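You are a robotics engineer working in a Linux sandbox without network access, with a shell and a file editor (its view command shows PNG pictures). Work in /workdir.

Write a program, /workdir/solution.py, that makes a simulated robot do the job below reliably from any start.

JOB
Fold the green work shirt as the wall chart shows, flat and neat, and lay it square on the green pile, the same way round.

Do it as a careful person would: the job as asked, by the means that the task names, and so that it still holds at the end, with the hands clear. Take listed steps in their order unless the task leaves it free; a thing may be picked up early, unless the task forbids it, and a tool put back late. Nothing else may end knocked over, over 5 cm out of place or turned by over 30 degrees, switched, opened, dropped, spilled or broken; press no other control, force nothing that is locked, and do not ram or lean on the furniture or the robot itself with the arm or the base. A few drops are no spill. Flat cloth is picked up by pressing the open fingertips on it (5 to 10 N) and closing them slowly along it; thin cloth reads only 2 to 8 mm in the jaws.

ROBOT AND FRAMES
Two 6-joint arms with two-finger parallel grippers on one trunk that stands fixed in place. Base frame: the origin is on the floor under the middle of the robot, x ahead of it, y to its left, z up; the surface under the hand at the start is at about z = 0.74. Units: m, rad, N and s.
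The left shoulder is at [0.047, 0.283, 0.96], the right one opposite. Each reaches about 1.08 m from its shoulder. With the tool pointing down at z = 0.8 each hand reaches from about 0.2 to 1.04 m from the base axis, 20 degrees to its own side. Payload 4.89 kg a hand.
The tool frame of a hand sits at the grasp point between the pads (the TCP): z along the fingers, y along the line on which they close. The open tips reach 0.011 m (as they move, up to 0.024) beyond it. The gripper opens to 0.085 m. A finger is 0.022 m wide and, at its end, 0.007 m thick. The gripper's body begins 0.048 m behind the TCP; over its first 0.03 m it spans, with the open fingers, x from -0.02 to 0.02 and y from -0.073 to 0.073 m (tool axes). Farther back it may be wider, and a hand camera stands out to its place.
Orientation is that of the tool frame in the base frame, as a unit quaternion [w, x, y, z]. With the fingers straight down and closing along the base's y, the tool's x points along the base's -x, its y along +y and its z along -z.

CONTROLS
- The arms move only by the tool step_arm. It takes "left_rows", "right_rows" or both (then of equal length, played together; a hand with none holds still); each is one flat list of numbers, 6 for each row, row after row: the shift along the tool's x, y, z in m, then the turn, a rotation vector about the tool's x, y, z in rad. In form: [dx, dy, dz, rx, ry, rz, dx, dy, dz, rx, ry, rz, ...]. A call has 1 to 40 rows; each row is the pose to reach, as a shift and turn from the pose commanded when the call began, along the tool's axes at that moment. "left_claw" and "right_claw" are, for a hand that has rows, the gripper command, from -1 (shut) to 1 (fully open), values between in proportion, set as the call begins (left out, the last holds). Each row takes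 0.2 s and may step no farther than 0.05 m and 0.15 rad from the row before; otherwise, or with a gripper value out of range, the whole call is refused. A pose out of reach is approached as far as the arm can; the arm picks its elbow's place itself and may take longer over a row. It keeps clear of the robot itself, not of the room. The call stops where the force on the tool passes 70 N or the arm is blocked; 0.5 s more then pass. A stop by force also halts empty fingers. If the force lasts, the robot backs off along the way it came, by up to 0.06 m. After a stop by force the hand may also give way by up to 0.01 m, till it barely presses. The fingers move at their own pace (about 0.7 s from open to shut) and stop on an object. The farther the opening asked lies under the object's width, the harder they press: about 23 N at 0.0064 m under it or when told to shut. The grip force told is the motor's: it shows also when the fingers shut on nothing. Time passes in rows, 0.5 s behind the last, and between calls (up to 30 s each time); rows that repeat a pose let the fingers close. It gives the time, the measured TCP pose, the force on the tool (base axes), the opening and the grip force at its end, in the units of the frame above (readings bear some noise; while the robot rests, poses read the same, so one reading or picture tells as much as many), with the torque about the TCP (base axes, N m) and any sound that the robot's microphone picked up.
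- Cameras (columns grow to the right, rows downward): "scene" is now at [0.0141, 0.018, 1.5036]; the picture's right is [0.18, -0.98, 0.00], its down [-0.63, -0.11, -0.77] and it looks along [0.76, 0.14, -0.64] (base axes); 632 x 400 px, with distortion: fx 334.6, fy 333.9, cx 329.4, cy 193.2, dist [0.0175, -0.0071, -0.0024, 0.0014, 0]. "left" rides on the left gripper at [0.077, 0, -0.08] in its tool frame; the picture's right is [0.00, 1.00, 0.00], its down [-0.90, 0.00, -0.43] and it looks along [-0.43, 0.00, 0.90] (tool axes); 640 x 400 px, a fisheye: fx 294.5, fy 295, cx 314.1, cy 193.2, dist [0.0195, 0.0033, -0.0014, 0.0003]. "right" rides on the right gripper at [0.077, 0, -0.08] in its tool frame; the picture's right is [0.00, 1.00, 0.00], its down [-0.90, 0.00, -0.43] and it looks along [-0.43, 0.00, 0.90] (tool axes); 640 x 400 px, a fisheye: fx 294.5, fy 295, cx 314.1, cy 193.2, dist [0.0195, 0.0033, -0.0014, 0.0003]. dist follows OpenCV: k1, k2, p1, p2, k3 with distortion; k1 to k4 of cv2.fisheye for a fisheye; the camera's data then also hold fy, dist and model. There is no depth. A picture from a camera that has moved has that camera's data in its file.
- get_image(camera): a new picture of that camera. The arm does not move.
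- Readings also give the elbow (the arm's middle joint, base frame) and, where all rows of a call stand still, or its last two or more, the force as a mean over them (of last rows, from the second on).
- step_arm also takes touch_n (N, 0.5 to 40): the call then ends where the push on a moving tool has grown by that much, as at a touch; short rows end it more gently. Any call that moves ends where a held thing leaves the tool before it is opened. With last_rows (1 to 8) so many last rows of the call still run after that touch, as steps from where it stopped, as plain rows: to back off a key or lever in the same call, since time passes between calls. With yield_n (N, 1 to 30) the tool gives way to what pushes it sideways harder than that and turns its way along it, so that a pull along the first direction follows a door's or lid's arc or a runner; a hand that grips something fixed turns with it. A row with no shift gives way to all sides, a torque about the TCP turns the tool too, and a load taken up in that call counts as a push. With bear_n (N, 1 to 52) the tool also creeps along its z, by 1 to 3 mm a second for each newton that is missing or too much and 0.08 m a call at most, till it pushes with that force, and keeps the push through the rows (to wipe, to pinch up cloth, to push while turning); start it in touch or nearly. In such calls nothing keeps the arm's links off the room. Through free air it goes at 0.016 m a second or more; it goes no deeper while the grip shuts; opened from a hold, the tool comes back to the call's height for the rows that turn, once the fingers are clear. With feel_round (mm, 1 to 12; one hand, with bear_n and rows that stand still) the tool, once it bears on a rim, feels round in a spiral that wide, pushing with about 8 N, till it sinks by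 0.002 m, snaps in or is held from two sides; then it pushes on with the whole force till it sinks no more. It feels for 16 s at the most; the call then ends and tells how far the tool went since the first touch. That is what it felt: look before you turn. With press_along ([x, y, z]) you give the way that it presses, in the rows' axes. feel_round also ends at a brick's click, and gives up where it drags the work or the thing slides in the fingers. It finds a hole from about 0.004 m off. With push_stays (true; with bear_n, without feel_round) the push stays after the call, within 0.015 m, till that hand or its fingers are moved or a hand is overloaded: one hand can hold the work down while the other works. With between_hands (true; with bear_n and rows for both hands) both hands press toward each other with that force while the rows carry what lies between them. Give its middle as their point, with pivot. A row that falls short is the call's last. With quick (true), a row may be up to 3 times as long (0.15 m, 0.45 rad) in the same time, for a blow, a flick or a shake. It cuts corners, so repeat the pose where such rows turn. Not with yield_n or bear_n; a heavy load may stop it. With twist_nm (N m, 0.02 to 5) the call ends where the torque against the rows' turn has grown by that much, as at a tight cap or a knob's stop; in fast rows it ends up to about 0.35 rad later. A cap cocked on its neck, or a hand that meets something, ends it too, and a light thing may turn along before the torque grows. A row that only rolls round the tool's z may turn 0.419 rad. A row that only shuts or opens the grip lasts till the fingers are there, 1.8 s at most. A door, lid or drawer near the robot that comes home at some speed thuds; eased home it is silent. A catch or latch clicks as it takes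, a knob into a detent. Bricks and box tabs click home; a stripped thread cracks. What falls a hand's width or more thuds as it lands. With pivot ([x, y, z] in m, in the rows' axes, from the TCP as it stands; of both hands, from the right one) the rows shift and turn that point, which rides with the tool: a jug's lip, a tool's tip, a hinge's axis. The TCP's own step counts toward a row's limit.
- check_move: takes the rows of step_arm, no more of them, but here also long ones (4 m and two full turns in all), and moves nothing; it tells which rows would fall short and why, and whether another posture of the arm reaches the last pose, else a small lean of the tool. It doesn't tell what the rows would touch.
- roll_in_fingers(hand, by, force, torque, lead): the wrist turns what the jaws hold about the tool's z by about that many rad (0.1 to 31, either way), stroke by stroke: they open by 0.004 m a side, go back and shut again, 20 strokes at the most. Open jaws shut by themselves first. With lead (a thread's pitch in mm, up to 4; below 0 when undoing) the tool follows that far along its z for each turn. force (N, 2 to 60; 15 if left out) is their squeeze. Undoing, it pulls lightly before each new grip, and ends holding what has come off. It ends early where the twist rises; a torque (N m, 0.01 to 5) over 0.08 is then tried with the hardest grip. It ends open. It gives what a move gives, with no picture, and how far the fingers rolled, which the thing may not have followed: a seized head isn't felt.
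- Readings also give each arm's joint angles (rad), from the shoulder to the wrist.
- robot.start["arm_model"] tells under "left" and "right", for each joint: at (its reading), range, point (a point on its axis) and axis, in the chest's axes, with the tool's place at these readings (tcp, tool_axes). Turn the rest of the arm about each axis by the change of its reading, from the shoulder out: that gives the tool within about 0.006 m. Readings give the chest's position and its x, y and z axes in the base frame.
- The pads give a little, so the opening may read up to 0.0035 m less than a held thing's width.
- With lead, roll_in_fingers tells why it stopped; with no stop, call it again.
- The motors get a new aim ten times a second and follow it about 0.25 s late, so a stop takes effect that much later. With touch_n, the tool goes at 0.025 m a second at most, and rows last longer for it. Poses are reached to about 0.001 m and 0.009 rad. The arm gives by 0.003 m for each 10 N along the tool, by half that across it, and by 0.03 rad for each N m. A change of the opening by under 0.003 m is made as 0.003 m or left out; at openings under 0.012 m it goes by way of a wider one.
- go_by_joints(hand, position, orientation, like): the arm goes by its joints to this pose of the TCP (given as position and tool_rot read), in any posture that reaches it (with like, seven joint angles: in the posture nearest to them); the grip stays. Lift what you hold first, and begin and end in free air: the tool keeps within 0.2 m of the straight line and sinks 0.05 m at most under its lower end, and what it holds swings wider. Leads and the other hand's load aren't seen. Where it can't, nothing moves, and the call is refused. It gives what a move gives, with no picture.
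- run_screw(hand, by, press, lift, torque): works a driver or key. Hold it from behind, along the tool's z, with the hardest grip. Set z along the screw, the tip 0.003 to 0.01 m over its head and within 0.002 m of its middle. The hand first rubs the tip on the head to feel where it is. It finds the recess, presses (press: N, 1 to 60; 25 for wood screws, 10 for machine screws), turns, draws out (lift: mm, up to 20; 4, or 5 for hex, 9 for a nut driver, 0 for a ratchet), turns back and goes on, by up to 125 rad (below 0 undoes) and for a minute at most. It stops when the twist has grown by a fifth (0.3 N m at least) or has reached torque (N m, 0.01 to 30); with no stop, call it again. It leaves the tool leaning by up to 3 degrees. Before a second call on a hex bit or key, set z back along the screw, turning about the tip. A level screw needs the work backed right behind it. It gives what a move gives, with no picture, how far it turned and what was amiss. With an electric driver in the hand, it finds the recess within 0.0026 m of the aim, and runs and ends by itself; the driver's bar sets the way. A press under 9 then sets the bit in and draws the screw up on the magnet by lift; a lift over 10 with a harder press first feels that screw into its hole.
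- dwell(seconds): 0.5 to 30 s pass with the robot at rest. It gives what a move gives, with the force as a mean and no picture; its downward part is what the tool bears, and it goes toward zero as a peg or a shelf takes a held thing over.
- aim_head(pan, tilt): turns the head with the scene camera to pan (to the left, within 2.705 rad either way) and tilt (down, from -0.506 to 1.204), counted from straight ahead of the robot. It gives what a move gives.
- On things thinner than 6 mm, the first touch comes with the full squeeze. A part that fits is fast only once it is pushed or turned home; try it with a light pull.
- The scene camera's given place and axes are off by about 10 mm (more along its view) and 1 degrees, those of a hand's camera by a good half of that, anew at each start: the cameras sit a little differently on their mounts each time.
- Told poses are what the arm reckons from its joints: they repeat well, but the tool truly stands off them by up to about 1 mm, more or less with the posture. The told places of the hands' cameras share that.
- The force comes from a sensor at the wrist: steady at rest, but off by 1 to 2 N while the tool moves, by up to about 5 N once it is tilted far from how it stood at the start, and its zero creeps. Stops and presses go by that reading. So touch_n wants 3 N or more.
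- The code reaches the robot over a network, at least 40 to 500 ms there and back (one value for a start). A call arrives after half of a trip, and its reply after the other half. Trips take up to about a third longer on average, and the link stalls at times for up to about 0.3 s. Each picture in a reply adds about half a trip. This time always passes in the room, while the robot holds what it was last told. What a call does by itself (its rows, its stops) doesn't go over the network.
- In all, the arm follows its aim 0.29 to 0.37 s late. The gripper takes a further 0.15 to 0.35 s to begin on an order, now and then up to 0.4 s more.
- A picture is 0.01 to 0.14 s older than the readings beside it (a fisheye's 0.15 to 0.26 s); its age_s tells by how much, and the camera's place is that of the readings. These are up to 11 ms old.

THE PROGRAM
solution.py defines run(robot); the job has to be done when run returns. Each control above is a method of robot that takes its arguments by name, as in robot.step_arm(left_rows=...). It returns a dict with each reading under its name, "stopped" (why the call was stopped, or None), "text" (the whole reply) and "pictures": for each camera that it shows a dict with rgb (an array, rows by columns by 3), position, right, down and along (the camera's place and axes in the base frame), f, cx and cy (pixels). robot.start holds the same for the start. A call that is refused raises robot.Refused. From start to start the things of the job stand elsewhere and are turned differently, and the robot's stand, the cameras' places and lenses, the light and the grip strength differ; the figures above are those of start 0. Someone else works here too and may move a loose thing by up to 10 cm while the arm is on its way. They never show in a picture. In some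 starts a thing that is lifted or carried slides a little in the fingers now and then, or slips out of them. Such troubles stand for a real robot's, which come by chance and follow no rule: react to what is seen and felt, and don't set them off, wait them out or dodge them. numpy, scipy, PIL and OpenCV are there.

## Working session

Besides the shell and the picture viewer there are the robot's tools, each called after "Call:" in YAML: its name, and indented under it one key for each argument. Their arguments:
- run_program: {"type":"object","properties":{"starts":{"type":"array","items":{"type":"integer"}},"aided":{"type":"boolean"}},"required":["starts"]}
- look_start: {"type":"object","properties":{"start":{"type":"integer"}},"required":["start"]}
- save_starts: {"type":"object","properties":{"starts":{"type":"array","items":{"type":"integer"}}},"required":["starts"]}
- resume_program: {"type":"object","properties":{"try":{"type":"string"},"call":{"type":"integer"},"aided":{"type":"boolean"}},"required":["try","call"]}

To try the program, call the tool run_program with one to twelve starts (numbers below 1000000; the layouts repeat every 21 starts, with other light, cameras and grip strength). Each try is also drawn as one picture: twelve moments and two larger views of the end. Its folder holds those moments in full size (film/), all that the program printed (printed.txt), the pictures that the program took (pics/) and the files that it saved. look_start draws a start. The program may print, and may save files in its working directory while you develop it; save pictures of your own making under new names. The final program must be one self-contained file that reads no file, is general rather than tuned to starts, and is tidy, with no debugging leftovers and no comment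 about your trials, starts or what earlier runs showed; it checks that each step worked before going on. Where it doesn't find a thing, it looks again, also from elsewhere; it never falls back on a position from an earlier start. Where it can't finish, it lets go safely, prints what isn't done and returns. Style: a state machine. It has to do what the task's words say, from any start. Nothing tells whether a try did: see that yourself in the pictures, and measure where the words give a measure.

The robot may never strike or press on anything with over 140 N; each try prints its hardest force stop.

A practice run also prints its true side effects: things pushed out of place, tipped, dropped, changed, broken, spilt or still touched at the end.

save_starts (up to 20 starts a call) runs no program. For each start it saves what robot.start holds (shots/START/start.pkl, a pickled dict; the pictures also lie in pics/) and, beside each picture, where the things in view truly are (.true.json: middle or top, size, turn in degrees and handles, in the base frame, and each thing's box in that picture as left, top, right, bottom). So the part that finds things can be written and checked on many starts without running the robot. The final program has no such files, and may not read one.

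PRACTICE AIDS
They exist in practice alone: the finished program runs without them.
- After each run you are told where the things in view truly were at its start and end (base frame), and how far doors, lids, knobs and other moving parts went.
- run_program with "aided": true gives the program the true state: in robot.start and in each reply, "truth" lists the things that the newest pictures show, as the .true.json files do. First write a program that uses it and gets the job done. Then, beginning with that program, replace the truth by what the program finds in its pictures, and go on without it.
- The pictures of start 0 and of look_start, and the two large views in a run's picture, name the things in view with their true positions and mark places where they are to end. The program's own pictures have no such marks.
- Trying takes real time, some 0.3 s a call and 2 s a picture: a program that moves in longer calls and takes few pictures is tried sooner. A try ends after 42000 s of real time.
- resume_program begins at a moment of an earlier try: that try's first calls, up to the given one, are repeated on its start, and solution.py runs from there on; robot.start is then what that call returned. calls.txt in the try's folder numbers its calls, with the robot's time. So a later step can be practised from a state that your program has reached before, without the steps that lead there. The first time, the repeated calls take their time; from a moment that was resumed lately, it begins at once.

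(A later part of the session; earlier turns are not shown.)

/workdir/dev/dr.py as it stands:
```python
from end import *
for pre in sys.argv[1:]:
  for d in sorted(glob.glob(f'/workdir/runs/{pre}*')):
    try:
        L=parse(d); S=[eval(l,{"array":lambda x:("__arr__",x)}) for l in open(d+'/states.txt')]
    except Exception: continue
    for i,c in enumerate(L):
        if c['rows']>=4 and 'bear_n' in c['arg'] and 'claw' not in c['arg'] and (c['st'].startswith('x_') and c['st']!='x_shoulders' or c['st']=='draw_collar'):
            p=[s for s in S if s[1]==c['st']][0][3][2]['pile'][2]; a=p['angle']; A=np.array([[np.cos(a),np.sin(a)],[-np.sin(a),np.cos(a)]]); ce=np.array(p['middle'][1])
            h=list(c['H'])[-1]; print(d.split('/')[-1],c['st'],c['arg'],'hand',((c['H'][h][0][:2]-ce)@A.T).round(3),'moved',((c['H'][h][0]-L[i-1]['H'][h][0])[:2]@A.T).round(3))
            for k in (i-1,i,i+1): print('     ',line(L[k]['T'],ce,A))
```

```bash
cd /workdir/dev && python end.py 023; python tp.py 023; grep UNLIKE ../runs/023*/log.txt; cat hm.py zo.py; ls ../runs/023_start160 ../runs/023_start160/pics
```

```text
023_start148
  check     fold R -170 -131 L -164  148 | sh R  143 -137 L  143  145 | neck  163    5 z   2 | hem  159   56,  131  -67 | top   40 open 0.28
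  look_over fold R -171 -131 L -162  150 | sh R  142 -138 L  147  144 | neck  163    3 z   2 | hem  161   54,  132  -68 | top   33 open 0.28
023_start149
  check     fold R -192 -117 L -171  160 | sh R  117 -139 L  133  133 | neck  156   11 z   2 | hem  140   58,  117  -53 | top   38 open 0.28
  look_over fold R -196 -115 L -171  163 | sh R  111 -142 L  135  132 | neck  153    6 z   2 | hem  139   52,  114  -57 | top   30 open 0.28
023_start150
  check     fold R -175 -132 L -170  134 | sh R  151 -140 L  143  145 | neck  170    3 z   2 | hem  132   36,  112  -94 | top   39 open 0.29
  look_over fold R -168 -138 L -171  136 | sh R  150 -140 L  143  145 | neck  166    3 z   2 | hem  131   36,  110  -95 | top   35 open 0.29
023_start151
  check     fold R -170 -131 L -157  151 | sh R  132 -141 L  152  141 | neck  157  -11 z   2 | hem  126   45,  120  -63 | top   42 open 0.28
  look_over fold R -174 -132 L -160  148 | sh R  130 -145 L  152  140 | neck  157  -14 z   2 | hem  126   44,  120  -66 | top   33 open 0.29
023_start155
  check     fold R -176 -129 L -165  142 | sh R  147 -128 L  140  140 | neck  169   -4 z   2 | hem  145   52,  115  -61 | top   39 open 0.28
  look_over fold R -178 -128 L -166  143 | sh R  146 -129 L  139  139 | neck  167   -6 z   2 | hem  144   50,  114  -61 | top   33 open 0.28
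023_start156
  check     fold R -174 -128 L -171  140 | sh R  141 -124 L  147  126 | neck  165   -4 z   2 | hem  142   54,  127  -78 | top   40 open 0.26
  look_over fold R -169 -132 L -175  135 | sh R  131 -137 L  142  132 | neck  161    2 z   2 | hem  141   57,  129  -77 | top   33 open 0.27
023_start157
  check     fold R -185 -139 L -183  145 | sh R  153 -139 L  152  136 | neck  166   -4 z   2 | hem   86  101,  105 -124 | top   42 open 0.3
  look_over fold R -184 -138 L -182  146 | sh R  150 -142 L  150  142 | neck  163   -3 z   2 | hem   85  101,   99 -126 | top   36 open 0.3
023_start159
  check     fold R -178 -134 L -167  136 | sh R  142 -132 L  147  125 | neck  158    5 z   2 | hem  145   41,  110  -66 | top   38 open 0.28
  look_over fold R -174 -135 L -168  139 | sh R  143 -133 L  148  127 | neck  157    4 z   2 | hem  145   39,  109  -66 | top   33 open 0.28
023_start160
  check     fold R -166 -161 L -181  114 | sh R  125 -169 L  134  117 | neck  147   -5 z   2 | hem  136   59,  130 -144 | top   44 open 0.29
  look_over fold R -167 -163 L -178  122 | sh R  126 -170 L  134  117 | neck  143   -8 z   3 | hem  134   56,  128 -150 | top   33 open 0.29
023_start162
  check     fold R -185 -118 L -156  156 | sh R  140 -143 L  144  138 | neck  160   -2 z   2 | hem  125   46,  114  -93 | top   41 open 0.28
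  look_over fold R -182 -117 L -159  156 | sh R  142 -142 L  142  143 | neck  158    1 z   2 | hem  124   47,  115  -92 | top   32 open 0.28
023_start165
  check     fold R -164 -127 L -160  142 | sh R  130 -143 L  148  134 | neck  164   -6 z   2 | hem  127   45,  125  -67 | top   47 open 0.28
  look_over fold R -170 -132 L -164  138 | sh R  149 -128 L  147  136 | neck  162   -4 z   2 | hem  127   46,  126  -66 | top   32 open 0.28
023_start167
  check     fold R -180 -122 L -160  142 | sh R  144 -123 L  142  143 | neck  157    3 z   2 | hem  139   22,  119  -80 | top   36 open 0.28
  look_over fold R -178 -122 L -157  140 | sh R  139 -130 L  142  144 | neck  155    3 z   2 | hem  138   22,  120  -80 | top   32 open 0.28
023_start148  fold w 0.279 sh w 0.277 grip w 0.228 yaw  0.03 true axis  0.04 fold  0.04 inset [0.022 0.027] real [0.022 0.023] w [0.0088, 0.0084] [0.0088, 0.008] len [0.319 0.324] hem short [0.008 0.026]
023_start149  fold w 0.269 sh w 0.251 grip w 0.226 yaw  0.01 true axis  0.00 fold  0.03 inset [0.018 0.007] real [ 0.027 -0.006] w [0.0108, 0.0079] [0.0083, 0.0072] len [0.326 0.336] hem short [0.023 0.036]
023_start150  fold w 0.257 sh w 0.289 grip w 0.224 yaw -0.07 true axis -0.07 fold -0.06 inset [0.035 0.03 ] real [0.035 0.028] w [0.0099, 0.0099] [0.0088, 0.0092] len [0.331 0.339] hem short [0.025 0.05 ]
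023_start151  fold w 0.258 sh w 0.270 grip w 0.225 yaw -0.06 true axis -0.08 fold -0.03 inset [0.034 0.011] real [0.035 0.007] w [0.0108, 0.0085] [0.008, 0.008] len [0.317 0.344] hem short [0.01  0.038]
023_start155  fold w 0.271 sh w 0.240 grip w 0.227 yaw  0.02 true axis  0.07 fold  0.05 inset [-0.006  0.019] real [-0.006  0.016] w [0.0119, 0.0099] [0.0095, 0.0088] len [0.343 0.342] hem short [0.034 0.04 ]
023_start156  fold w 0.255 sh w 0.271 grip w 0.221 yaw -0.13 true axis -0.12 fold -0.10 inset [0.028 0.022] real [0.028 0.018] w [0.0107, 0.0088] [0.01, 0.008] len [0.323 0.33 ] hem short [0.013 0.044]
023_start157  fold w 0.274 sh w 0.276 grip w 0.223 yaw -0.11 true axis -0.12 fold -0.10 inset [0.036 0.017] real [0.036 0.013] w [0.0087, 0.0108] [0.0069, 0.0097] len [0.33  0.345] hem short [0.033 0.065]
023_start159  fold w 0.270 sh w 0.273 grip w 0.224 yaw  0.01 true axis  0.03 fold  0.03 inset [0.023 0.026] real [0.026 0.02 ] w [0.0085, 0.0088] [0.0081, 0.0085] len [0.32  0.332] hem short [0.01  0.036]
023_start160  fold w 0.259 sh w 0.281 grip w 0.226 yaw -0.11 true axis -0.15 fold -0.17 inset [0.041 0.014] real [0.045 0.007] w [0.0072, 0.0083] [0.0067, 0.0077] len [0.3   0.316] hem short [-0.007  0.03 ]
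023_start162  fold w 0.267 sh w 0.278 grip w 0.233 yaw -0.05 true axis -0.04 fold -0.01 inset [0.02  0.025] real [0.02  0.025] w [0.01, 0.0075] [0.008, 0.0067] len [0.329 0.34 ] hem short [0.022 0.047]
023_start165  fold w 0.268 sh w 0.263 grip w 0.232 yaw  0.00 true axis  0.02 fold  0.05 inset [0.014 0.017] real [0.015 0.015] w [0.0079, 0.0089] [0.0077, 0.0084] len [0.332 0.339] hem short [0.038 0.034]
023_start167  fold w 0.266 sh w 0.267 grip w 0.221 yaw -0.02 true axis -0.02 fold  0.06 inset [0.029 0.017] real [0.029 0.014] w [0.0107, 0.0112] [0.0092, 0.0105] len [0.322 0.341] hem short [0.021 0.036]
"""hm.py run,run : height map over the pile's top (true z .779) from the scan views."""
from fin import *
from scipy.ndimage import median_filter
def scans(run):
    L=open(f'/workdir/runs/{run}/log.txt').read().split('\n')
    ns=[int(L[i+1].split()[0][1:]) for i,l in enumerate(L[:-1]) if l.strip()=='scan' and L[i+1].startswith('#')]
    return [ns[i:i+3] for i in range(0,len(ns)-2,3)]
def heights(R,ns,k=600,hx=.23,hy=.19):
    box=R.room.pile; px,py=int(2*hy*k),int(2*hx*k); b,a=np.meshgrid((px/2-np.arange(px))/k,(np.arange(py)-py/2)/k,indexing='ij')
    g=(box.middle+a[...,None]*box.along+b[...,None]*box.across).astype('f4'); V=[R.view(n) for n in ns]
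    G=[np.log(v.picture['rgb'].astype('f4').mean(2)+5) for v in V]; hs=np.arange(-.004,.125,.0015); S=[]
    B=lambda x,s:cv2.GaussianBlur(x,(0,0),s)
    for h in hs:
        I=[v.sample(q,g,h) for v,q in zip(V,G)]; I=[B(i,.7)-B(i,3) for i in I]; I=[i/np.sqrt(B(i*i,2.5)+2e-5) for i in I]
        S.append(B(I[0]*I[1]+I[1]*I[2]+I[0]*I[2],4.5)/3)
    S=np.array(S); best=S.argmax(0); H=median_filter(hs[best],7); conf=S.max(0)
    col=np.zeros((px,py,3),'u1'); v=V[1]; u,w=v.pixels(np.dstack([g,(TABLE+H).astype('f4')]))
    col=np.clip(cv2.remap(v.picture['rgb'],u,w,cv2.INTER_CUBIC)*(185/np.exp(v.wood[2])),0,255).astype('u1')[...,::-1]
    return a,b,H-.039,conf,np.ascontiguousarray(col)
if __name__=='__main__':
    o=dict(cols=4,z=1.6); o.update(eval(sys.argv[2]) if len(sys.argv)>2 else {}); ims=[]
    for run in sys.argv[1].split(','):
        if not scans(run): continue
        R=Light(run)
        for ns in scans(run):
            a,b,H,conf,col=heights(R,ns); m=(abs(a+.01)<.14)&(abs(b)<.12)&(conf>.25)
            print(run,ns,'top',round(R.T[ns[0]]['top_z']-.779,3),'mean z',round(R.T[ns[0]]['centre'][2]-.779,3),'pct 5/50/95/99',np.percentile(H[m],[5,50,95,99]).round(3),'conf',round(float(np.median(conf)),2))
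            c=cv2.applyColorMap(np.clip(H/.06*255,0,255).astype('u1'),cv2.COLORMAP_JET); c[conf<.2]=128; c[H<-.02]=0
            for im in(col,c):
                im=cv2.resize(im,None,fx=o['z'],fy=o['z'],interpolation=cv2.INTER_CUBIC); k=600*o['z']; p=lambda x,y:(int(im.shape[1]/2+x*k),int(im.shape[0]/2-y*k))
                for x in(-1,1):
                    for y in(-1,1): cv2.line(im,p(x*.18,y*.143),p(x*.15,y*.143),(255,255,255),1); cv2.line(im,p(x*.18,y*.143),p(x*.18,y*.113),(255,255,255),1)
                cv2.putText(im,run,(4,14),0,.5,(0,255,255),1); ims.append(im)
    sheet(ims,o['cols'])
"""zo.py run,run : raw pictures of the check (left, right, scene, scans), cropped round the pile and enlarged"""
from fin import *
ims=[]
for run in sys.argv[1].split(','):
    R=Light(run); pile=R.room.pile
    ns=[n for n in sorted(R.F) if n>R.n and R.state.get(n)=='check' and 'scene' not in R.F[n]]
    for n in [ns[i] for i in eval(sys.argv[2])]:
        v=R.view(n); u,w=v.pixels(np.array([[above(c,.06) for c in pile.corners()]],'f4')); x0,x1,y0,y1=max(u.min()-15,0),u.max()+15,max(w.min()-15,0),w.max()+15
        im=np.clip(v.picture['rgb'][int(y0):int(y1),int(x0):int(x1)]*(230/np.exp(v.wood[2])),0,255).astype('u1')[...,::-1]; s=470/max(im.shape[:2]); im=cv2.resize(im,None,fx=s,fy=s,interpolation=cv2.INTER_CUBIC)
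        c=np.zeros((470,470,3),'u1'); c[:im.shape[0],:im.shape[1]]=im[:470,:470]; cv2.putText(c,f'{run} {n}',(4,14),0,.5,(0,255,255),1); ims.append(c)
sheet(ims,4)
../runs/023_start160:
calls.txt
film
film.png
log.txt
pics
printed.txt
solution.py
states.txt

../runs/023_start160/pics:
000_left.json
000_left.png
000_right.json
000_right.png
000_scene.json
000_scene.png
002_left.json
002_left.png
003_right.json
003_right.png
005_left.json
005_left.png
006_right.json
006_right.png
010_left.json
010_left.png
011_right.json
011_right.png
026_right.json
026_right.png
034_scene.json
034_scene.png
042_right.json
042_right.png
057_left.json
057_left.png
066_left.json
066_left.png
067_right.json
067_right.png
068_scene.json
068_scene.png
077_left.json
077_left.png
078_right.json
078_right.png
079_scene.json
079_scene.png
089_left.json
089_left.png
090_right.json
090_right.png
091_scene.json
091_scene.png
104_left.json
104_left.png
105_right.json
105_right.png
106_scene.json
106_scene.png
111_left.json
111_left.png
112_right.json
112_right.png
113_scene.json
113_scene.png
141_left.json
141_left.png
142_right.json
142_right.png
143_scene.json
143_scene.png
145_right.json
145_right.png
147_right.json
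147_right.png
149_right.json
149_right.png
```

```bash
cd /workdir/dev && python dr.py 023 | cut -c1-170; python end.py 023 smooth_chest | cut -c1-200 | grep -A24 "start160\|start157"
```

```text
023_start148 draw_collar {'bear_n': 5.0} hand [ 0.171 -0.   ] moved [ 0.034 -0.001]
      fold R -175 -133 L -165  149 | sh R  133 -140 L  144  140 | neck  143    3 z   4 | hem  153   51,  124  -69 | top   38 open 0.27
      fold R -170 -129 L -162  148 | sh R  142 -140 L  145  142 | neck  170    2 z   2 | hem  161   54,  132  -70 | top   43 open 0.28
      fold R -172 -130 L -162  149 | sh R  141 -139 L  145  142 | neck  163    2 z   2 | hem  159   53,  130  -69 | top   40 open 0.28
023_start149 draw_collar {'bear_n': 5.0} hand [0.169 0.   ] moved [ 0.034 -0.019]
      fold R -194 -115 L -172  163 | sh R  116 -138 L  132  135 | neck  139   23 z   2 | hem  139   62,  117  -53 | top   37 open 0.27
      fold R -192 -114 L -169  162 | sh R  117 -139 L  135  135 | neck  162   11 z   2 | hem  142   59,  118  -52 | top   37 open 0.27
      fold R -192 -114 L -170  162 | sh R  116 -138 L  135  134 | neck  156   11 z   2 | hem  141   58,  117  -52 | top   38 open 0.28
023_start150 draw_collar {'bear_n': 5.0} hand [0.17 0.  ] moved [ 0.017 -0.014]
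      fold R -176 -128 L -169  139 | sh R  151 -130 L  146  147 | neck  161   12 z   2 | hem  135   35,  112  -95 | top   39 open 0.29
      fold R -175 -127 L -164  139 | sh R  151 -142 L  150  142 | neck  177   -0 z   2 | hem  135   35,  114  -94 | top   40 open 0.29
      fold R -175 -128 L -165  139 | sh R  151 -141 L  148  144 | neck  172    1 z   2 | hem  135   35,  113  -94 | top   39 open 0.29
023_start151 draw_collar {'bear_n': 5.0} hand [0.171 0.002] moved [0.01  0.016]
      fold R -169 -131 L -155  153 | sh R  132 -142 L  154  138 | neck  150  -20 z   2 | hem  128   44,  121  -64 | top   42 open 0.28
      fold R -169 -131 L -154  152 | sh R  132 -142 L  154  139 | neck  161   -9 z   1 | hem  129   44,  122  -64 | top   41 open 0.28
      fold R -169 -131 L -154  152 | sh R  132 -142 L  154  139 | neck  159  -12 z   2 | hem  128   44,  121  -64 | top   42 open 0.28
023_start155 draw_collar {'bear_n': 5.0} hand [0.171 0.001] moved [0.023 0.003]
      fold R -178 -126 L -164  145 | sh R  142 -125 L  142  139 | neck  155   -7 z   2 | hem  146   53,  115  -62 | top   39 open 0.27
      fold R -176 -125 L -162  144 | sh R  147 -130 L  142  139 | neck  174   -4 z   2 | hem  147   52,  115  -62 | top   40 open 0.29
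      fold R -177 -126 L -163  144 | sh R  147 -129 L  142  139 | neck  169   -5 z   2 | hem  146   52,  115  -62 | top   39 open 0.28
023_start156 draw_collar {'bear_n': 5.0} hand [0.171 0.   ] moved [ 0.025 -0.02 ]
      fold R -173 -124 L -171  144 | sh R  124 -137 L  141  143 | neck  149   17 z   5 | hem  140   58,  129  -75 | top   39 open 0.26
      fold R -171 -123 L -167  144 | sh R  144 -123 L  152  127 | neck  172   -2 z   2 | hem  146   56,  131  -76 | top   40 open 0.27
      fold R -172 -124 L -168  144 | sh R  143 -122 L  151  128 | neck  168   -2 z   2 | hem  145   56,  130  -76 | top   40 open 0.26
023_start157 draw_collar {'bear_n': 5.0} hand [0.171 0.001] moved [ 0.008 -0.005]
      fold R -182 -139 L -182  145 | sh R  156 -136 L  153  137 | neck  163   -1 z   2 | hem   87  102,  108 -123 | top   42 open 0.3
      fold R -182 -139 L -182  145 | sh R  156 -137 L  154  137 | neck  171   -6 z   2 | hem   87  102,  108 -123 | top   41 open 0.3
      fold R -182 -139 L -182  145 | sh R  156 -137 L  153  138 | neck  168   -2 z   2 | hem   87  102,  108 -123 | top   42 open 0.3
023_start159 draw_collar {'bear_n': 5.0} hand [0.171 0.   ] moved [ 0.032 -0.008]
      fold R -178 -134 L -168  138 | sh R  131 -143 L  148  124 | neck  137   10 z  10 | hem  146   40,  113  -66 | top   40 open 0.27
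      fold R -175 -132 L -162  136 | sh R  144 -134 L  151  123 | neck  166    3 z   3 | hem  150   41,  113  -67 | top   40 open 0.28
      fold R -176 -133 L -163  137 | sh R  144 -133 L  151  124 | neck  161    4 z   2 | hem  149   40,  113  -67 | top   38 open 0.28
023_start160 draw_collar {'bear_n': 5.0} hand [ 0.155 -0.003] moved [ 0.035 -0.009]
      fold R -167 -161 L -187  117 | sh R  127 -169 L  133  117 | neck  125    1 z   5 | hem  124   63,  129 -145 | top   41 open 0.28
      fold R -163 -159 L -176  115 | sh R  126 -169 L  136  116 | neck  156   -8 z   2 | hem  140   58,  133 -145 | top   47 open 0.29
      fold R -165 -160 L -179  115 | sh R  126 -169 L  136  116 | neck  149   -6 z   2 | hem  138   58,  131 -145 | top   44 open 0.29
023_start162 draw_collar {'bear_n': 5.0} hand [0.17  0.001] moved [0.028 0.   ]
      fold R -187 -118 L -158  159 | sh R  137 -138 L  142  134 | neck  141    1 z   2 | hem  127   50,  113  -91 | top   42 open 0.27
      fold R -185 -114 L -154  157 | sh R  142 -141 L  146  142 | neck  168    1 z   2 | hem  128   49,  116  -89 | top   41 open 0.29
      fold R -184 -116 L -155  158 | sh R  141 -140 L  145  141 | neck  161    1 z   2 | hem  126   49,  115  -90 | top   41 open 0.28
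023_start165 draw_collar {'bear_n': 5.0} hand [0.171 0.   ] moved [0.019 0.002]
      fold R -162 -126 L -160  144 | sh R  132 -140 L  147  135 | neck  154   -4 z   2 | hem  128   48,  127  -64 | top   46 open 0.27
      fold R -160 -126 L -159  144 | sh R  133 -140 L  150  137 | neck  170   -3 z   2 | hem  131   48,  128  -64 | top   48 open 0.28
      fold R -162 -125 L -159  144 | sh R  132 -140 L  149  137 | neck  165   -3 z   2 | hem  128   48,  127  -64 | top   47 open 0.28
023_start167 draw_collar {'bear_n': 5.0} hand [0.171 0.   ] moved [ 0.029 -0.005]
      fold R -178 -117 L -160  147 | sh R  137 -127 L  140  143 | neck  143   10 z   2 | hem  139   27,  120  -77 | top   35 open 0.27
      fold R -178 -117 L -157  145 | sh R  147 -122 L  146  144 | neck  168    5 z   4 | hem  144   26,  122  -78 | top   37 open 0.28
      fold R -178 -117 L -156  146 | sh R  145 -121 L  145  145 | neck  159    5 z   2 | hem  142   24,  121  -78 | top   36 open 0.28
023_start157
   99 smooth fold R -185 -139 L -183  145 | sh R  153 -139 L  152  136 | neck  166   -4 z   2 | hem   86  101,  105 -124 | top   42 open 0.3 l [0.213 0.757] z0.405 F[ 0.7 -0.6  0.2] w0.0449
   100 smooth fold R -185 -139 L -180  148 | sh R  153 -138 L  147  141 | neck  163   -1 z   2 | hem   86  101,  105 -124 | top   39 open 0.3 r [-0.03   0.109] z0.030 F[-0.6 -0.3 11.7] w0.0465
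   101 smooth fold R -185 -139 L -179  147 | sh R  153 -138 L  147  141 | neck  163   -1 z   2 | hem   86  101,  105 -124 | top   39 open 0.3 r [-0.031  0.109] z0.031 F[-2.5  0.1  9.3] w0.0453
   102 smooth fold R -185 -139 L -179  147 | sh R  153 -138 L  148  142 | neck  163   -1 z   2 | hem   85  101,  105 -124 | top   39 open 0.3 r [-0.097  0.117] z0.029 F[-0.8 -0.4 16.5] w0.046
   103 smooth fold R -185 -139 L -179  147 | sh R  153 -138 L  148  142 | neck  163   -1 z   2 | hem   85  101,  105 -124 | top   39 open 0.3 r [-0.097  0.117] z0.030 F[-0.4 -0.4 12.7] w0.0453
   104 smooth fold R -185 -138 L -181  146 | sh R  153 -138 L  148  142 | neck  163   -1 z   2 | hem   85  101,  105 -124 | top   39 open 0.3 r [-0.122  0.09 ] z0.030 F[-1.2  1.  17.6] w0.046
   105 smooth fold R -186 -139 L -181  146 | sh R  153 -138 L  148  142 | neck  163   -1 z   2 | hem   85  101,  105 -124 | top   39 open 0.3 r [-0.122  0.09 ] z0.030 F[-0.2  0.2 14.2] w0.0453
   106 smooth fold R -186 -139 L -182  147 | sh R  153 -138 L  148  142 | neck  163   -1 z   2 | hem   85  101,  105 -124 | top   39 open 0.3 r [-0.082  0.09 ] z0.083 F[-0.2 -0.5  0.3] w0.0444
   107 smooth fold R -186 -139 L -182  147 | sh R  153 -138 L  148  142 | neck  163   -1 z   2 | hem   85  102,  105 -124 | top   39 open 0.3 r [0.035 0.089] z0.032 F[-0.9  0.5 13.8] w0.0453
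   108 smooth fold R -186 -139 L -182  147 | sh R  153 -138 L  148  142 | neck  163   -1 z   2 | hem   85  102,  105 -124 | top   39 open 0.3 r [0.034 0.089] z0.032 F[-0.6 -0.1 12.2] w0.0453
   109 smooth fold R -185 -138 L -183  147 | sh R  153 -138 L  148  142 | neck  164   -1 z   2 | hem   85  102,  105 -123 | top   39 open 0.3 r [0.088 0.099] z0.030 F[-2.3  0.2 16.8] w0.0455
   110 smooth fold R -185 -138 L -183  147 | sh R  153 -138 L  148  142 | neck  164   -1 z   2 | hem   85  102,  105 -123 | top   39 open 0.3 r [0.087 0.099] z0.030 F[-1.2 -0.9 13.7] w0.0453
   111 smooth fold R -182 -139 L -182  146 | sh R  150 -141 L  149  143 | neck  163   -2 z   2 | hem   85  101,  102 -126 | top   36 open 0.3 r [-0.033 -0.112] z0.030 F[-0.9  1.6 21.8] w0.0465
   112 smooth fold R -182 -139 L -182  146 | sh R  150 -141 L  149  143 | neck  163   -2 z   2 | hem   85  101,  102 -126 | top   36 open 0.3 r [-0.033 -0.112] z0.030 F[-0.3 -0.9 15. ] w0.0453
   113 smooth fold R -184 -140 L -182  146 | sh R  150 -141 L  149  143 | neck  163   -2 z   2 | hem   85  101,  102 -126 | top   38 open 0.3 r [-0.067 -0.113] z0.082 F[-0.1 -0.4  0.2] w0.0444
   114 smooth fold R -183 -140 L -182  146 | sh R  150 -141 L  150  142 | neck  163   -2 z   2 | hem   85  101,  102 -126 | top   36 open 0.3 r [-0.098 -0.118] z0.031 F[-1.1 -0.2 16.5] w0.0455
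   115 smooth fold R -183 -140 L -182  146 | sh R  150 -141 L  150  142 | neck  163   -2 z   2 | hem   85  101,  102 -126 | top   36 open 0.3 r [-0.098 -0.118] z0.031 F[-0.9 -2.  12.9] w0.0453
   116 smooth fold R -184 -138 L -182  146 | sh R  150 -141 L  150  142 | neck  163   -3 z   2 | hem   85  101,  102 -126 | top   36 open 0.3 r [-0.123 -0.091] z0.030 F[-2.4  0.8 17.6] w0.0465
   117 smooth fold R -184 -138 L -182  146 | sh R  150 -141 L  150  142 | neck  163   -3 z   2 | hem   85  101,  102 -126 | top   36 open 0.3 r [-0.123 -0.09 ] z0.031 F[-2.  -0.6 14.2] w0.0453
   118 smooth fold R -184 -138 L -183  146 | sh R  150 -141 L  150  142 | neck  163   -3 z   2 | hem   85  101,  102 -126 | top   36 open 0.3 r [-0.069 -0.09 ] z0.082 F[-0.3 -0.6  0.3] w0.0444
   119 smooth fold R -184 -138 L -182  146 | sh R  148 -141 L  150  142 | neck  163   -3 z   2 | hem   85  101,  101 -125 | top   36 open 0.3 r [ 0.033 -0.091] z0.030 F[-0.6  0.6  8.1] w0.0444
   120 smooth fold R -183 -139 L -182  146 | sh R  148 -141 L  150  142 | neck  163   -3 z   2 | hem   85  101,  102 -124 | top   36 open 0.3 r [ 0.033 -0.091] z0.030 F[-0.5  0.1  8.9] w0.0449
   121 smooth fold R -185 -139 L -182  146 | sh R  149 -141 L  150  142 | neck  163   -3 z   2 | hem   85  101,  100 -125 | top   36 open 0.3 r [ 0.087 -0.102] z0.028 F[-1.6  0.2 13.6] w0.0455
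   122 smooth fold R -185 -139 L -182  146 | sh R  149 -141 L  150  142 | neck  163   -3 z   2 | hem   85  101,  100 -125 | top   36 open 0.3 r [ 0.086 -0.101] z0.028 F[-1.1 -0.6 11.9] w0.0453
--
023_start160
   92 smooth fold R -166 -162 L -182  113 | sh R  125 -170 L  134  116 | neck  147   -6 z   2 | hem  136   58,  130 -145 | top   44 open 0.29 l [0.041 0.833] z0.404 F[-0.3  0.4 -0.6] w0.0456
   93 smooth fold R -166 -162 L -173  122 | sh R  125 -170 L  134  117 | neck  146   -6 z   2 | hem  135   59,  131 -145 | top   44 open 0.29 r [-0.032  0.109] z0.032 F[-0.4 -0.5  2.1] w0.0451
   94 smooth fold R -166 -162 L -173  123 | sh R  126 -170 L  134  117 | neck  146   -6 z   2 | hem  135   59,  131 -145 | top   44 open 0.29 r [-0.032  0.108] z0.031 F[-1.3 -0.1  5. ] w0.0451
   95 smooth fold R -166 -162 L -173  125 | sh R  126 -170 L  134  117 | neck  146   -6 z   2 | hem  135   59,  131 -145 | top   44 open 0.29 r [-0.098  0.117] z0.031 F[-0.1 -1.1  3.7] w0.0451
   96 smooth fold R -166 -162 L -172  125 | sh R  126 -170 L  134  117 | neck  146   -6 z   3 | hem  135   59,  131 -145 | top   44 open 0.29 r [-0.098  0.117] z0.030 F[-0.7 -0.   6.7] w0.0451
   97 smooth fold R -166 -162 L -183  114 | sh R  126 -170 L  134  117 | neck  146   -6 z   2 | hem  135   59,  130 -145 | top   44 open 0.29 r [-0.122  0.088] z0.032 F[ 0.2 -0.7  8.4] w0.0451
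   98 smooth fold R -166 -162 L -183  114 | sh R  126 -170 L  134  117 | neck  146   -6 z   2 | hem  135   59,  130 -145 | top   44 open 0.29 r [-0.122  0.088] z0.032 F[ 0.2 -0.3  9.8] w0.0451
   99 smooth fold R -166 -162 L -176  122 | sh R  126 -170 L  133  115 | neck  145   -5 z   2 | hem  134   58,  131 -145 | top   43 open 0.29 r [0.033 0.09 ] z0.030 F[-1.  -1.4  7.3] w0.0451
   100 smooth fold R -166 -162 L -176  122 | sh R  126 -170 L  133  115 | neck  145   -5 z   2 | hem  134   58,  131 -145 | top   43 open 0.29 r [0.033 0.089] z0.030 F[-0.2 -0.5  8.4] w0.0451
   101 smooth fold R -166 -162 L -176  122 | sh R  126 -170 L  133  118 | neck  145   -5 z   2 | hem  134   58,  131 -145 | top   43 open 0.29 r [0.087 0.1  ] z0.030 F[-1.5 -1.3  7. ] w0.0451
   102 smooth fold R -166 -162 L -176  122 | sh R  126 -170 L  133  118 | neck  145   -5 z   2 | hem  134   58,  131 -145 | top   43 open 0.29 r [0.087 0.099] z0.029 F[-1.1 -0.2  7.7] w0.0451
   103 smooth fold R -166 -163 L -177  123 | sh R  125 -170 L  134  117 | neck  144   -7 z   2 | hem  134   57,  130 -146 | top   39 open 0.29 r [-0.032 -0.108] z0.032 F[-3.5  1.6 16.7] w0.0461
   104 smooth fold R -166 -162 L -177  123 | sh R  126 -170 L  134  117 | neck  144   -7 z   2 | hem  134   57,  130 -146 | top   39 open 0.29 r [-0.032 -0.108] z0.032 F[-2.1 -0.9 12.2] w0.0456
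   105 smooth fold R -165 -162 L -178  122 | sh R  126 -170 L  134  116 | neck  144   -7 z   2 | hem  134   57,  130 -146 | top   33 open 0.29 r [-0.096 -0.117] z0.030 F[-2.5  3.4 17.9] w0.0461
   106 smooth fold R -165 -162 L -178  122 | sh R  126 -170 L  134  117 | neck  144   -7 z   2 | hem  134   57,  130 -146 | top   33 open 0.29 r [-0.096 -0.117] z0.030 F[-2.2 -0.4 11.5] w0.0461
   107 smooth fold R -166 -163 L -178  122 | sh R  126 -170 L  134  117 | neck  144   -7 z   2 | hem  134   57,  130 -146 | top   34 open 0.29 r [-0.116 -0.095] z0.087 F[-0.2 -0.3 -0.3] w0.0448
   108 smooth fold R -166 -161 L -178  122 | sh R  126 -170 L  134  117 | neck  144   -7 z   2 | hem  134   57,  130 -146 | top   35 open 0.29 r [-0.122 -0.091] z0.033 F[ 0.3 -0.2  3. ] w0.0451
   109 smooth fold R -166 -161 L -178  122 | sh R  126 -170 L  134  117 | neck  144   -7 z   2 | hem  134   57,  130 -146 | top   35 open 0.29 r [-0.121 -0.091] z0.032 F[-0.6 -0.   6.1] w0.0451
   110 smooth fold R -166 -163 L -178  122 | sh R  126 -169 L  134  117 | neck  143   -9 z   3 | hem  134   56,  128 -147 | top   34 open 0.29 r [ 0.034 -0.088] z0.031 F[-1.4 -0.3  7.8] w0.0451
   111 smooth fold R -166 -163 L -178  122 | sh R  126 -169 L  134  117 | neck  143   -9 z   3 | hem  134   56,  128 -147 | top   34 open 0.29 r [ 0.033 -0.088] z0.031 F[-0.6  0.1  8.6] w0.0451
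   112 smooth fold R -166 -163 L -178  122 | sh R  126 -169 L  134  117 | neck  143   -9 z   3 | hem  134   56,  128 -145 | top   33 open 0.29 r [ 0.089 -0.097] z0.030 F[-1.7  0.4 13.2] w0.0456
   113 smooth fold R -167 -163 L -178  122 | sh R  126 -169 L  134  117 | neck  143   -9 z   3 | hem  134   56,  127 -145 | top   33 open 0.29 r [ 0.089 -0.097] z0.031 F[-0.7  0.2  9.7] w0.0456
   114 smooth fold R -167 -163 L -178  122 | sh R  126 -170 L  134  117 | neck  143   -8 z   3 | hem  134   56,  128 -150 | top   33 open 0.29 r [ 0.089 -0.097] z0.146 F[-0.  -0.1 -0.7] w0.0448
023_start162
```

```bash
cd /workdir/dev && cat fin.py | head -60; python hm.py $(ls ../runs | grep 023 | head -6 | tr '\n' ',' | sed 's/,$//') "dict(cols=4,z=1.6)"; ls -t ../pics | head -3
```

```text
"""fin.py run,run,... : the close-ups of the check, in the pile's frame, with the pile's outline."""
from stage import *
def frozen(run,name,k=-1):
    rs=[r for r in (eval(l,{"array":lambda x:("__arr__",x)}) for l in open(f'/workdir/runs/{run}/states.txt')) if r[1]==name]
    return rs[k] if rs else None
def thaw(o):
    if isinstance(o,tuple) and o and o[0]=='__obj__':
        x=globals()[o[1]].__new__(globals()[o[1]]); x.__dict__.update({k:thaw(v) for k,v in o[2].items()}); return x
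    if isinstance(o,tuple) and o and o[0]=='__arr__': return np.array(o[1])
    if type(o) is dict: return {k:thaw(v) for k,v in o.items()}
    return o
class Light:
    """A run read from its states.txt (also a resumed one)."""
    def __init__(s,run,name='check',k=-1):
        s.run=run; s.F=files(run); s.n,_,job,room=frozen(run,name,k); s.job,s.room=thaw(job),thaw(room)
        s.T={}; s.state={}; s.pinch={}; n=0
        for l in open(f'/workdir/runs/{run}/log.txt'):
            m=re.match(r'#(\d+) (\S+)',l)
            if m:
                n=int(m[1]); s.state[n]=m[2]
                if n-1 in s.T: s.T[n]=s.T[n-1]
            if l.startswith('     T') and 'own_corners' in l: s.T[n]=ast.literal_eval(l[7:])
            if l.startswith('     pinch'): s.pinch[n+1]=eval(l[11:])
    def view(s,n):
        c=s.F[n][:-4].split('_')[-1]; return View(c,load(s.F[n][:-4]),s.job.eyes.mounts[c],np.array(s.job.eyes.first[c].wood))
def framed(v,box,h,k=1000,hx=.25,hy=.22):
    px,py=int(2*hx*k),int(2*hy*k); a,b=np.meshgrid((px/2-np.arange(px))/k,(py/2-np.arange(py))/k,indexing='ij')
    g=(box.middle+a[...,None]*box.along+b[...,None]*box.across).astype('f4'); u,w=v.pixels(np.dstack([g,np.full((px,py),TABLE+h,'f4')]))
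    im=np.ascontiguousarray(np.clip(cv2.remap(v.picture['rgb'],u,w,cv2.INTER_CUBIC)*(185/np.exp(v.wood[2])),0,255).astype('u1')[...,::-1])
    p=lambda a,b:(int(round(py/2-b*k)),int(round(px/2-a*k)))
    return im,p
if __name__=='__main__':
    ims=[]; o=dict(name='check',k=-1,h=.05,which=(-2,-1),cols=4); o.update(eval(sys.argv[2]) if len(sys.argv)>2 else {})
    for run in sys.argv[1].split(','):
        if not frozen(run,o['name'],o['k']): continue
        R=Light(run,o['name'],o['k']); pile=R.room.pile; ns=[n for n in looks(R,o['name'],o['k'])]; T=R.T.get(ns[-1])
        for i in o['which']:
            im,p=framed(R.view(ns[i]),pile,o['h'])
            for a in(-1,1):
                for b in(-1,1): cv2.line(im,p(a*.18,b*.143),p(a*.15,b*.143),(0,255,255),1); cv2.line(im,p(a*.18,b*.143),p(a*.18,b*.113),(0,255,255),1)
            if T:
                for q in T['own_corners']+[T['neck']]: cv2.circle(im,p(*pile.local(vec(*q[:2]))),2,(0,0,255),-1)
            cv2.putText(im,f"{run} #{ns[i]} top {T['top_z']-.779:.3f}" if T else run,(4,14),0,.5,(0,255,255),1); ims.append(im)
        if T: print(run,ns,'own',[[*np.round(pile.local(vec(*q[:2])),3).tolist(),round(q[2]-.779,3)] for q in T['own_corners']+[T['neck']]],'corners',np.round(pile.local(np.array(T['corners'])[:,:2]),3).tolist())
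    sheet(ims,o['cols'])
023_start148 [157, 159, 161] top 0.033 mean z 0.012 pct 5/50/95/99 [-0.043 -0.038  0.07   0.081] conf 0.28
023_start149 [136, 138, 140] top 0.03 mean z 0.011 pct 5/50/95/99 [-0.043 -0.037  0.028  0.038] conf 0.44
023_start150 [146, 148, 150] top 0.035 mean z 0.011 pct 5/50/95/99 [-0.04   0.018  0.032  0.065] conf 0.62
023_start151 [120, 122, 124] top 0.033 mean z 0.011 pct 5/50/95/99 [0.011 0.023 0.03  0.035] conf 0.56
023_start155 [135, 137, 139] top 0.033 mean z 0.011 pct 5/50/95/99 [-0.04   0.02   0.035  0.064] conf 0.53
023_start156 [156, 158, 160] top 0.033 mean z 0.012 pct 5/50/95/99 [-0.043 -0.037  0.053  0.083] conf 0.31
a.png
s13.png
s7.png
```

```bash
cd /workdir/dev && sed -i "s/R=Light(run)$/R=Light(run,'look_over')/" hm.py && python hm.py $(ls ../runs | grep 023 | head -6 | tr '\n' ',' | sed 's/,$//') "dict(cols=4,z=1.6)" && cp ../pics/a.png ../pics/a1.png && python hm.py $(ls ../runs | grep 023 | tail -6 | tr '\n' ',' | sed 's/,$//') "dict(cols=4,z=1.6)" && cp ../pics/a.png ../pics/a2.png
```

```text
023_start148 [157, 159, 161] top 0.033 mean z 0.012 pct 5/50/95/99 [0.011 0.02  0.029 0.03 ] conf 0.52
023_start149 [136, 138, 140] top 0.03 mean z 0.011 pct 5/50/95/99 [0.014 0.02  0.028 0.029] conf 0.56
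023_start150 [146, 148, 150] top 0.035 mean z 0.011 pct 5/50/95/99 [0.014 0.02  0.029 0.032] conf 0.63
023_start151 [120, 122, 124] top 0.033 mean z 0.011 pct 5/50/95/99 [0.011 0.023 0.03  0.035] conf 0.56
023_start155 [135, 137, 139] top 0.033 mean z 0.011 pct 5/50/95/99 [0.013 0.022 0.032 0.036] conf 0.54
023_start156 [156, 158, 160] top 0.033 mean z 0.012 pct 5/50/95/99 [0.016 0.026 0.03  0.032] conf 0.57
023_start157 [129, 131, 133] top 0.036 mean z 0.012 pct 5/50/95/99 [0.006 0.022 0.033 0.064] conf 0.43
023_start159 [137, 139, 141] top 0.033 mean z 0.011 pct 5/50/95/99 [0.013 0.02  0.028 0.032] conf 0.58
023_start160 [120, 122, 124] top 0.033 mean z 0.012 pct 5/50/95/99 [0.014 0.024 0.032 0.035] conf 0.6
023_start162 [149, 151, 153] top 0.032 mean z 0.012 pct 5/50/95/99 [0.013 0.022 0.029 0.03 ] conf 0.62
023_start165 [120, 122, 124] top 0.032 mean z 0.011 pct 5/50/95/99 [0.017 0.022 0.029 0.03 ] conf 0.56
023_start167 [135, 137, 139] top 0.032 mean z 0.011 pct 5/50/95/99 [0.017 0.023 0.03  0.033] conf 0.58
```

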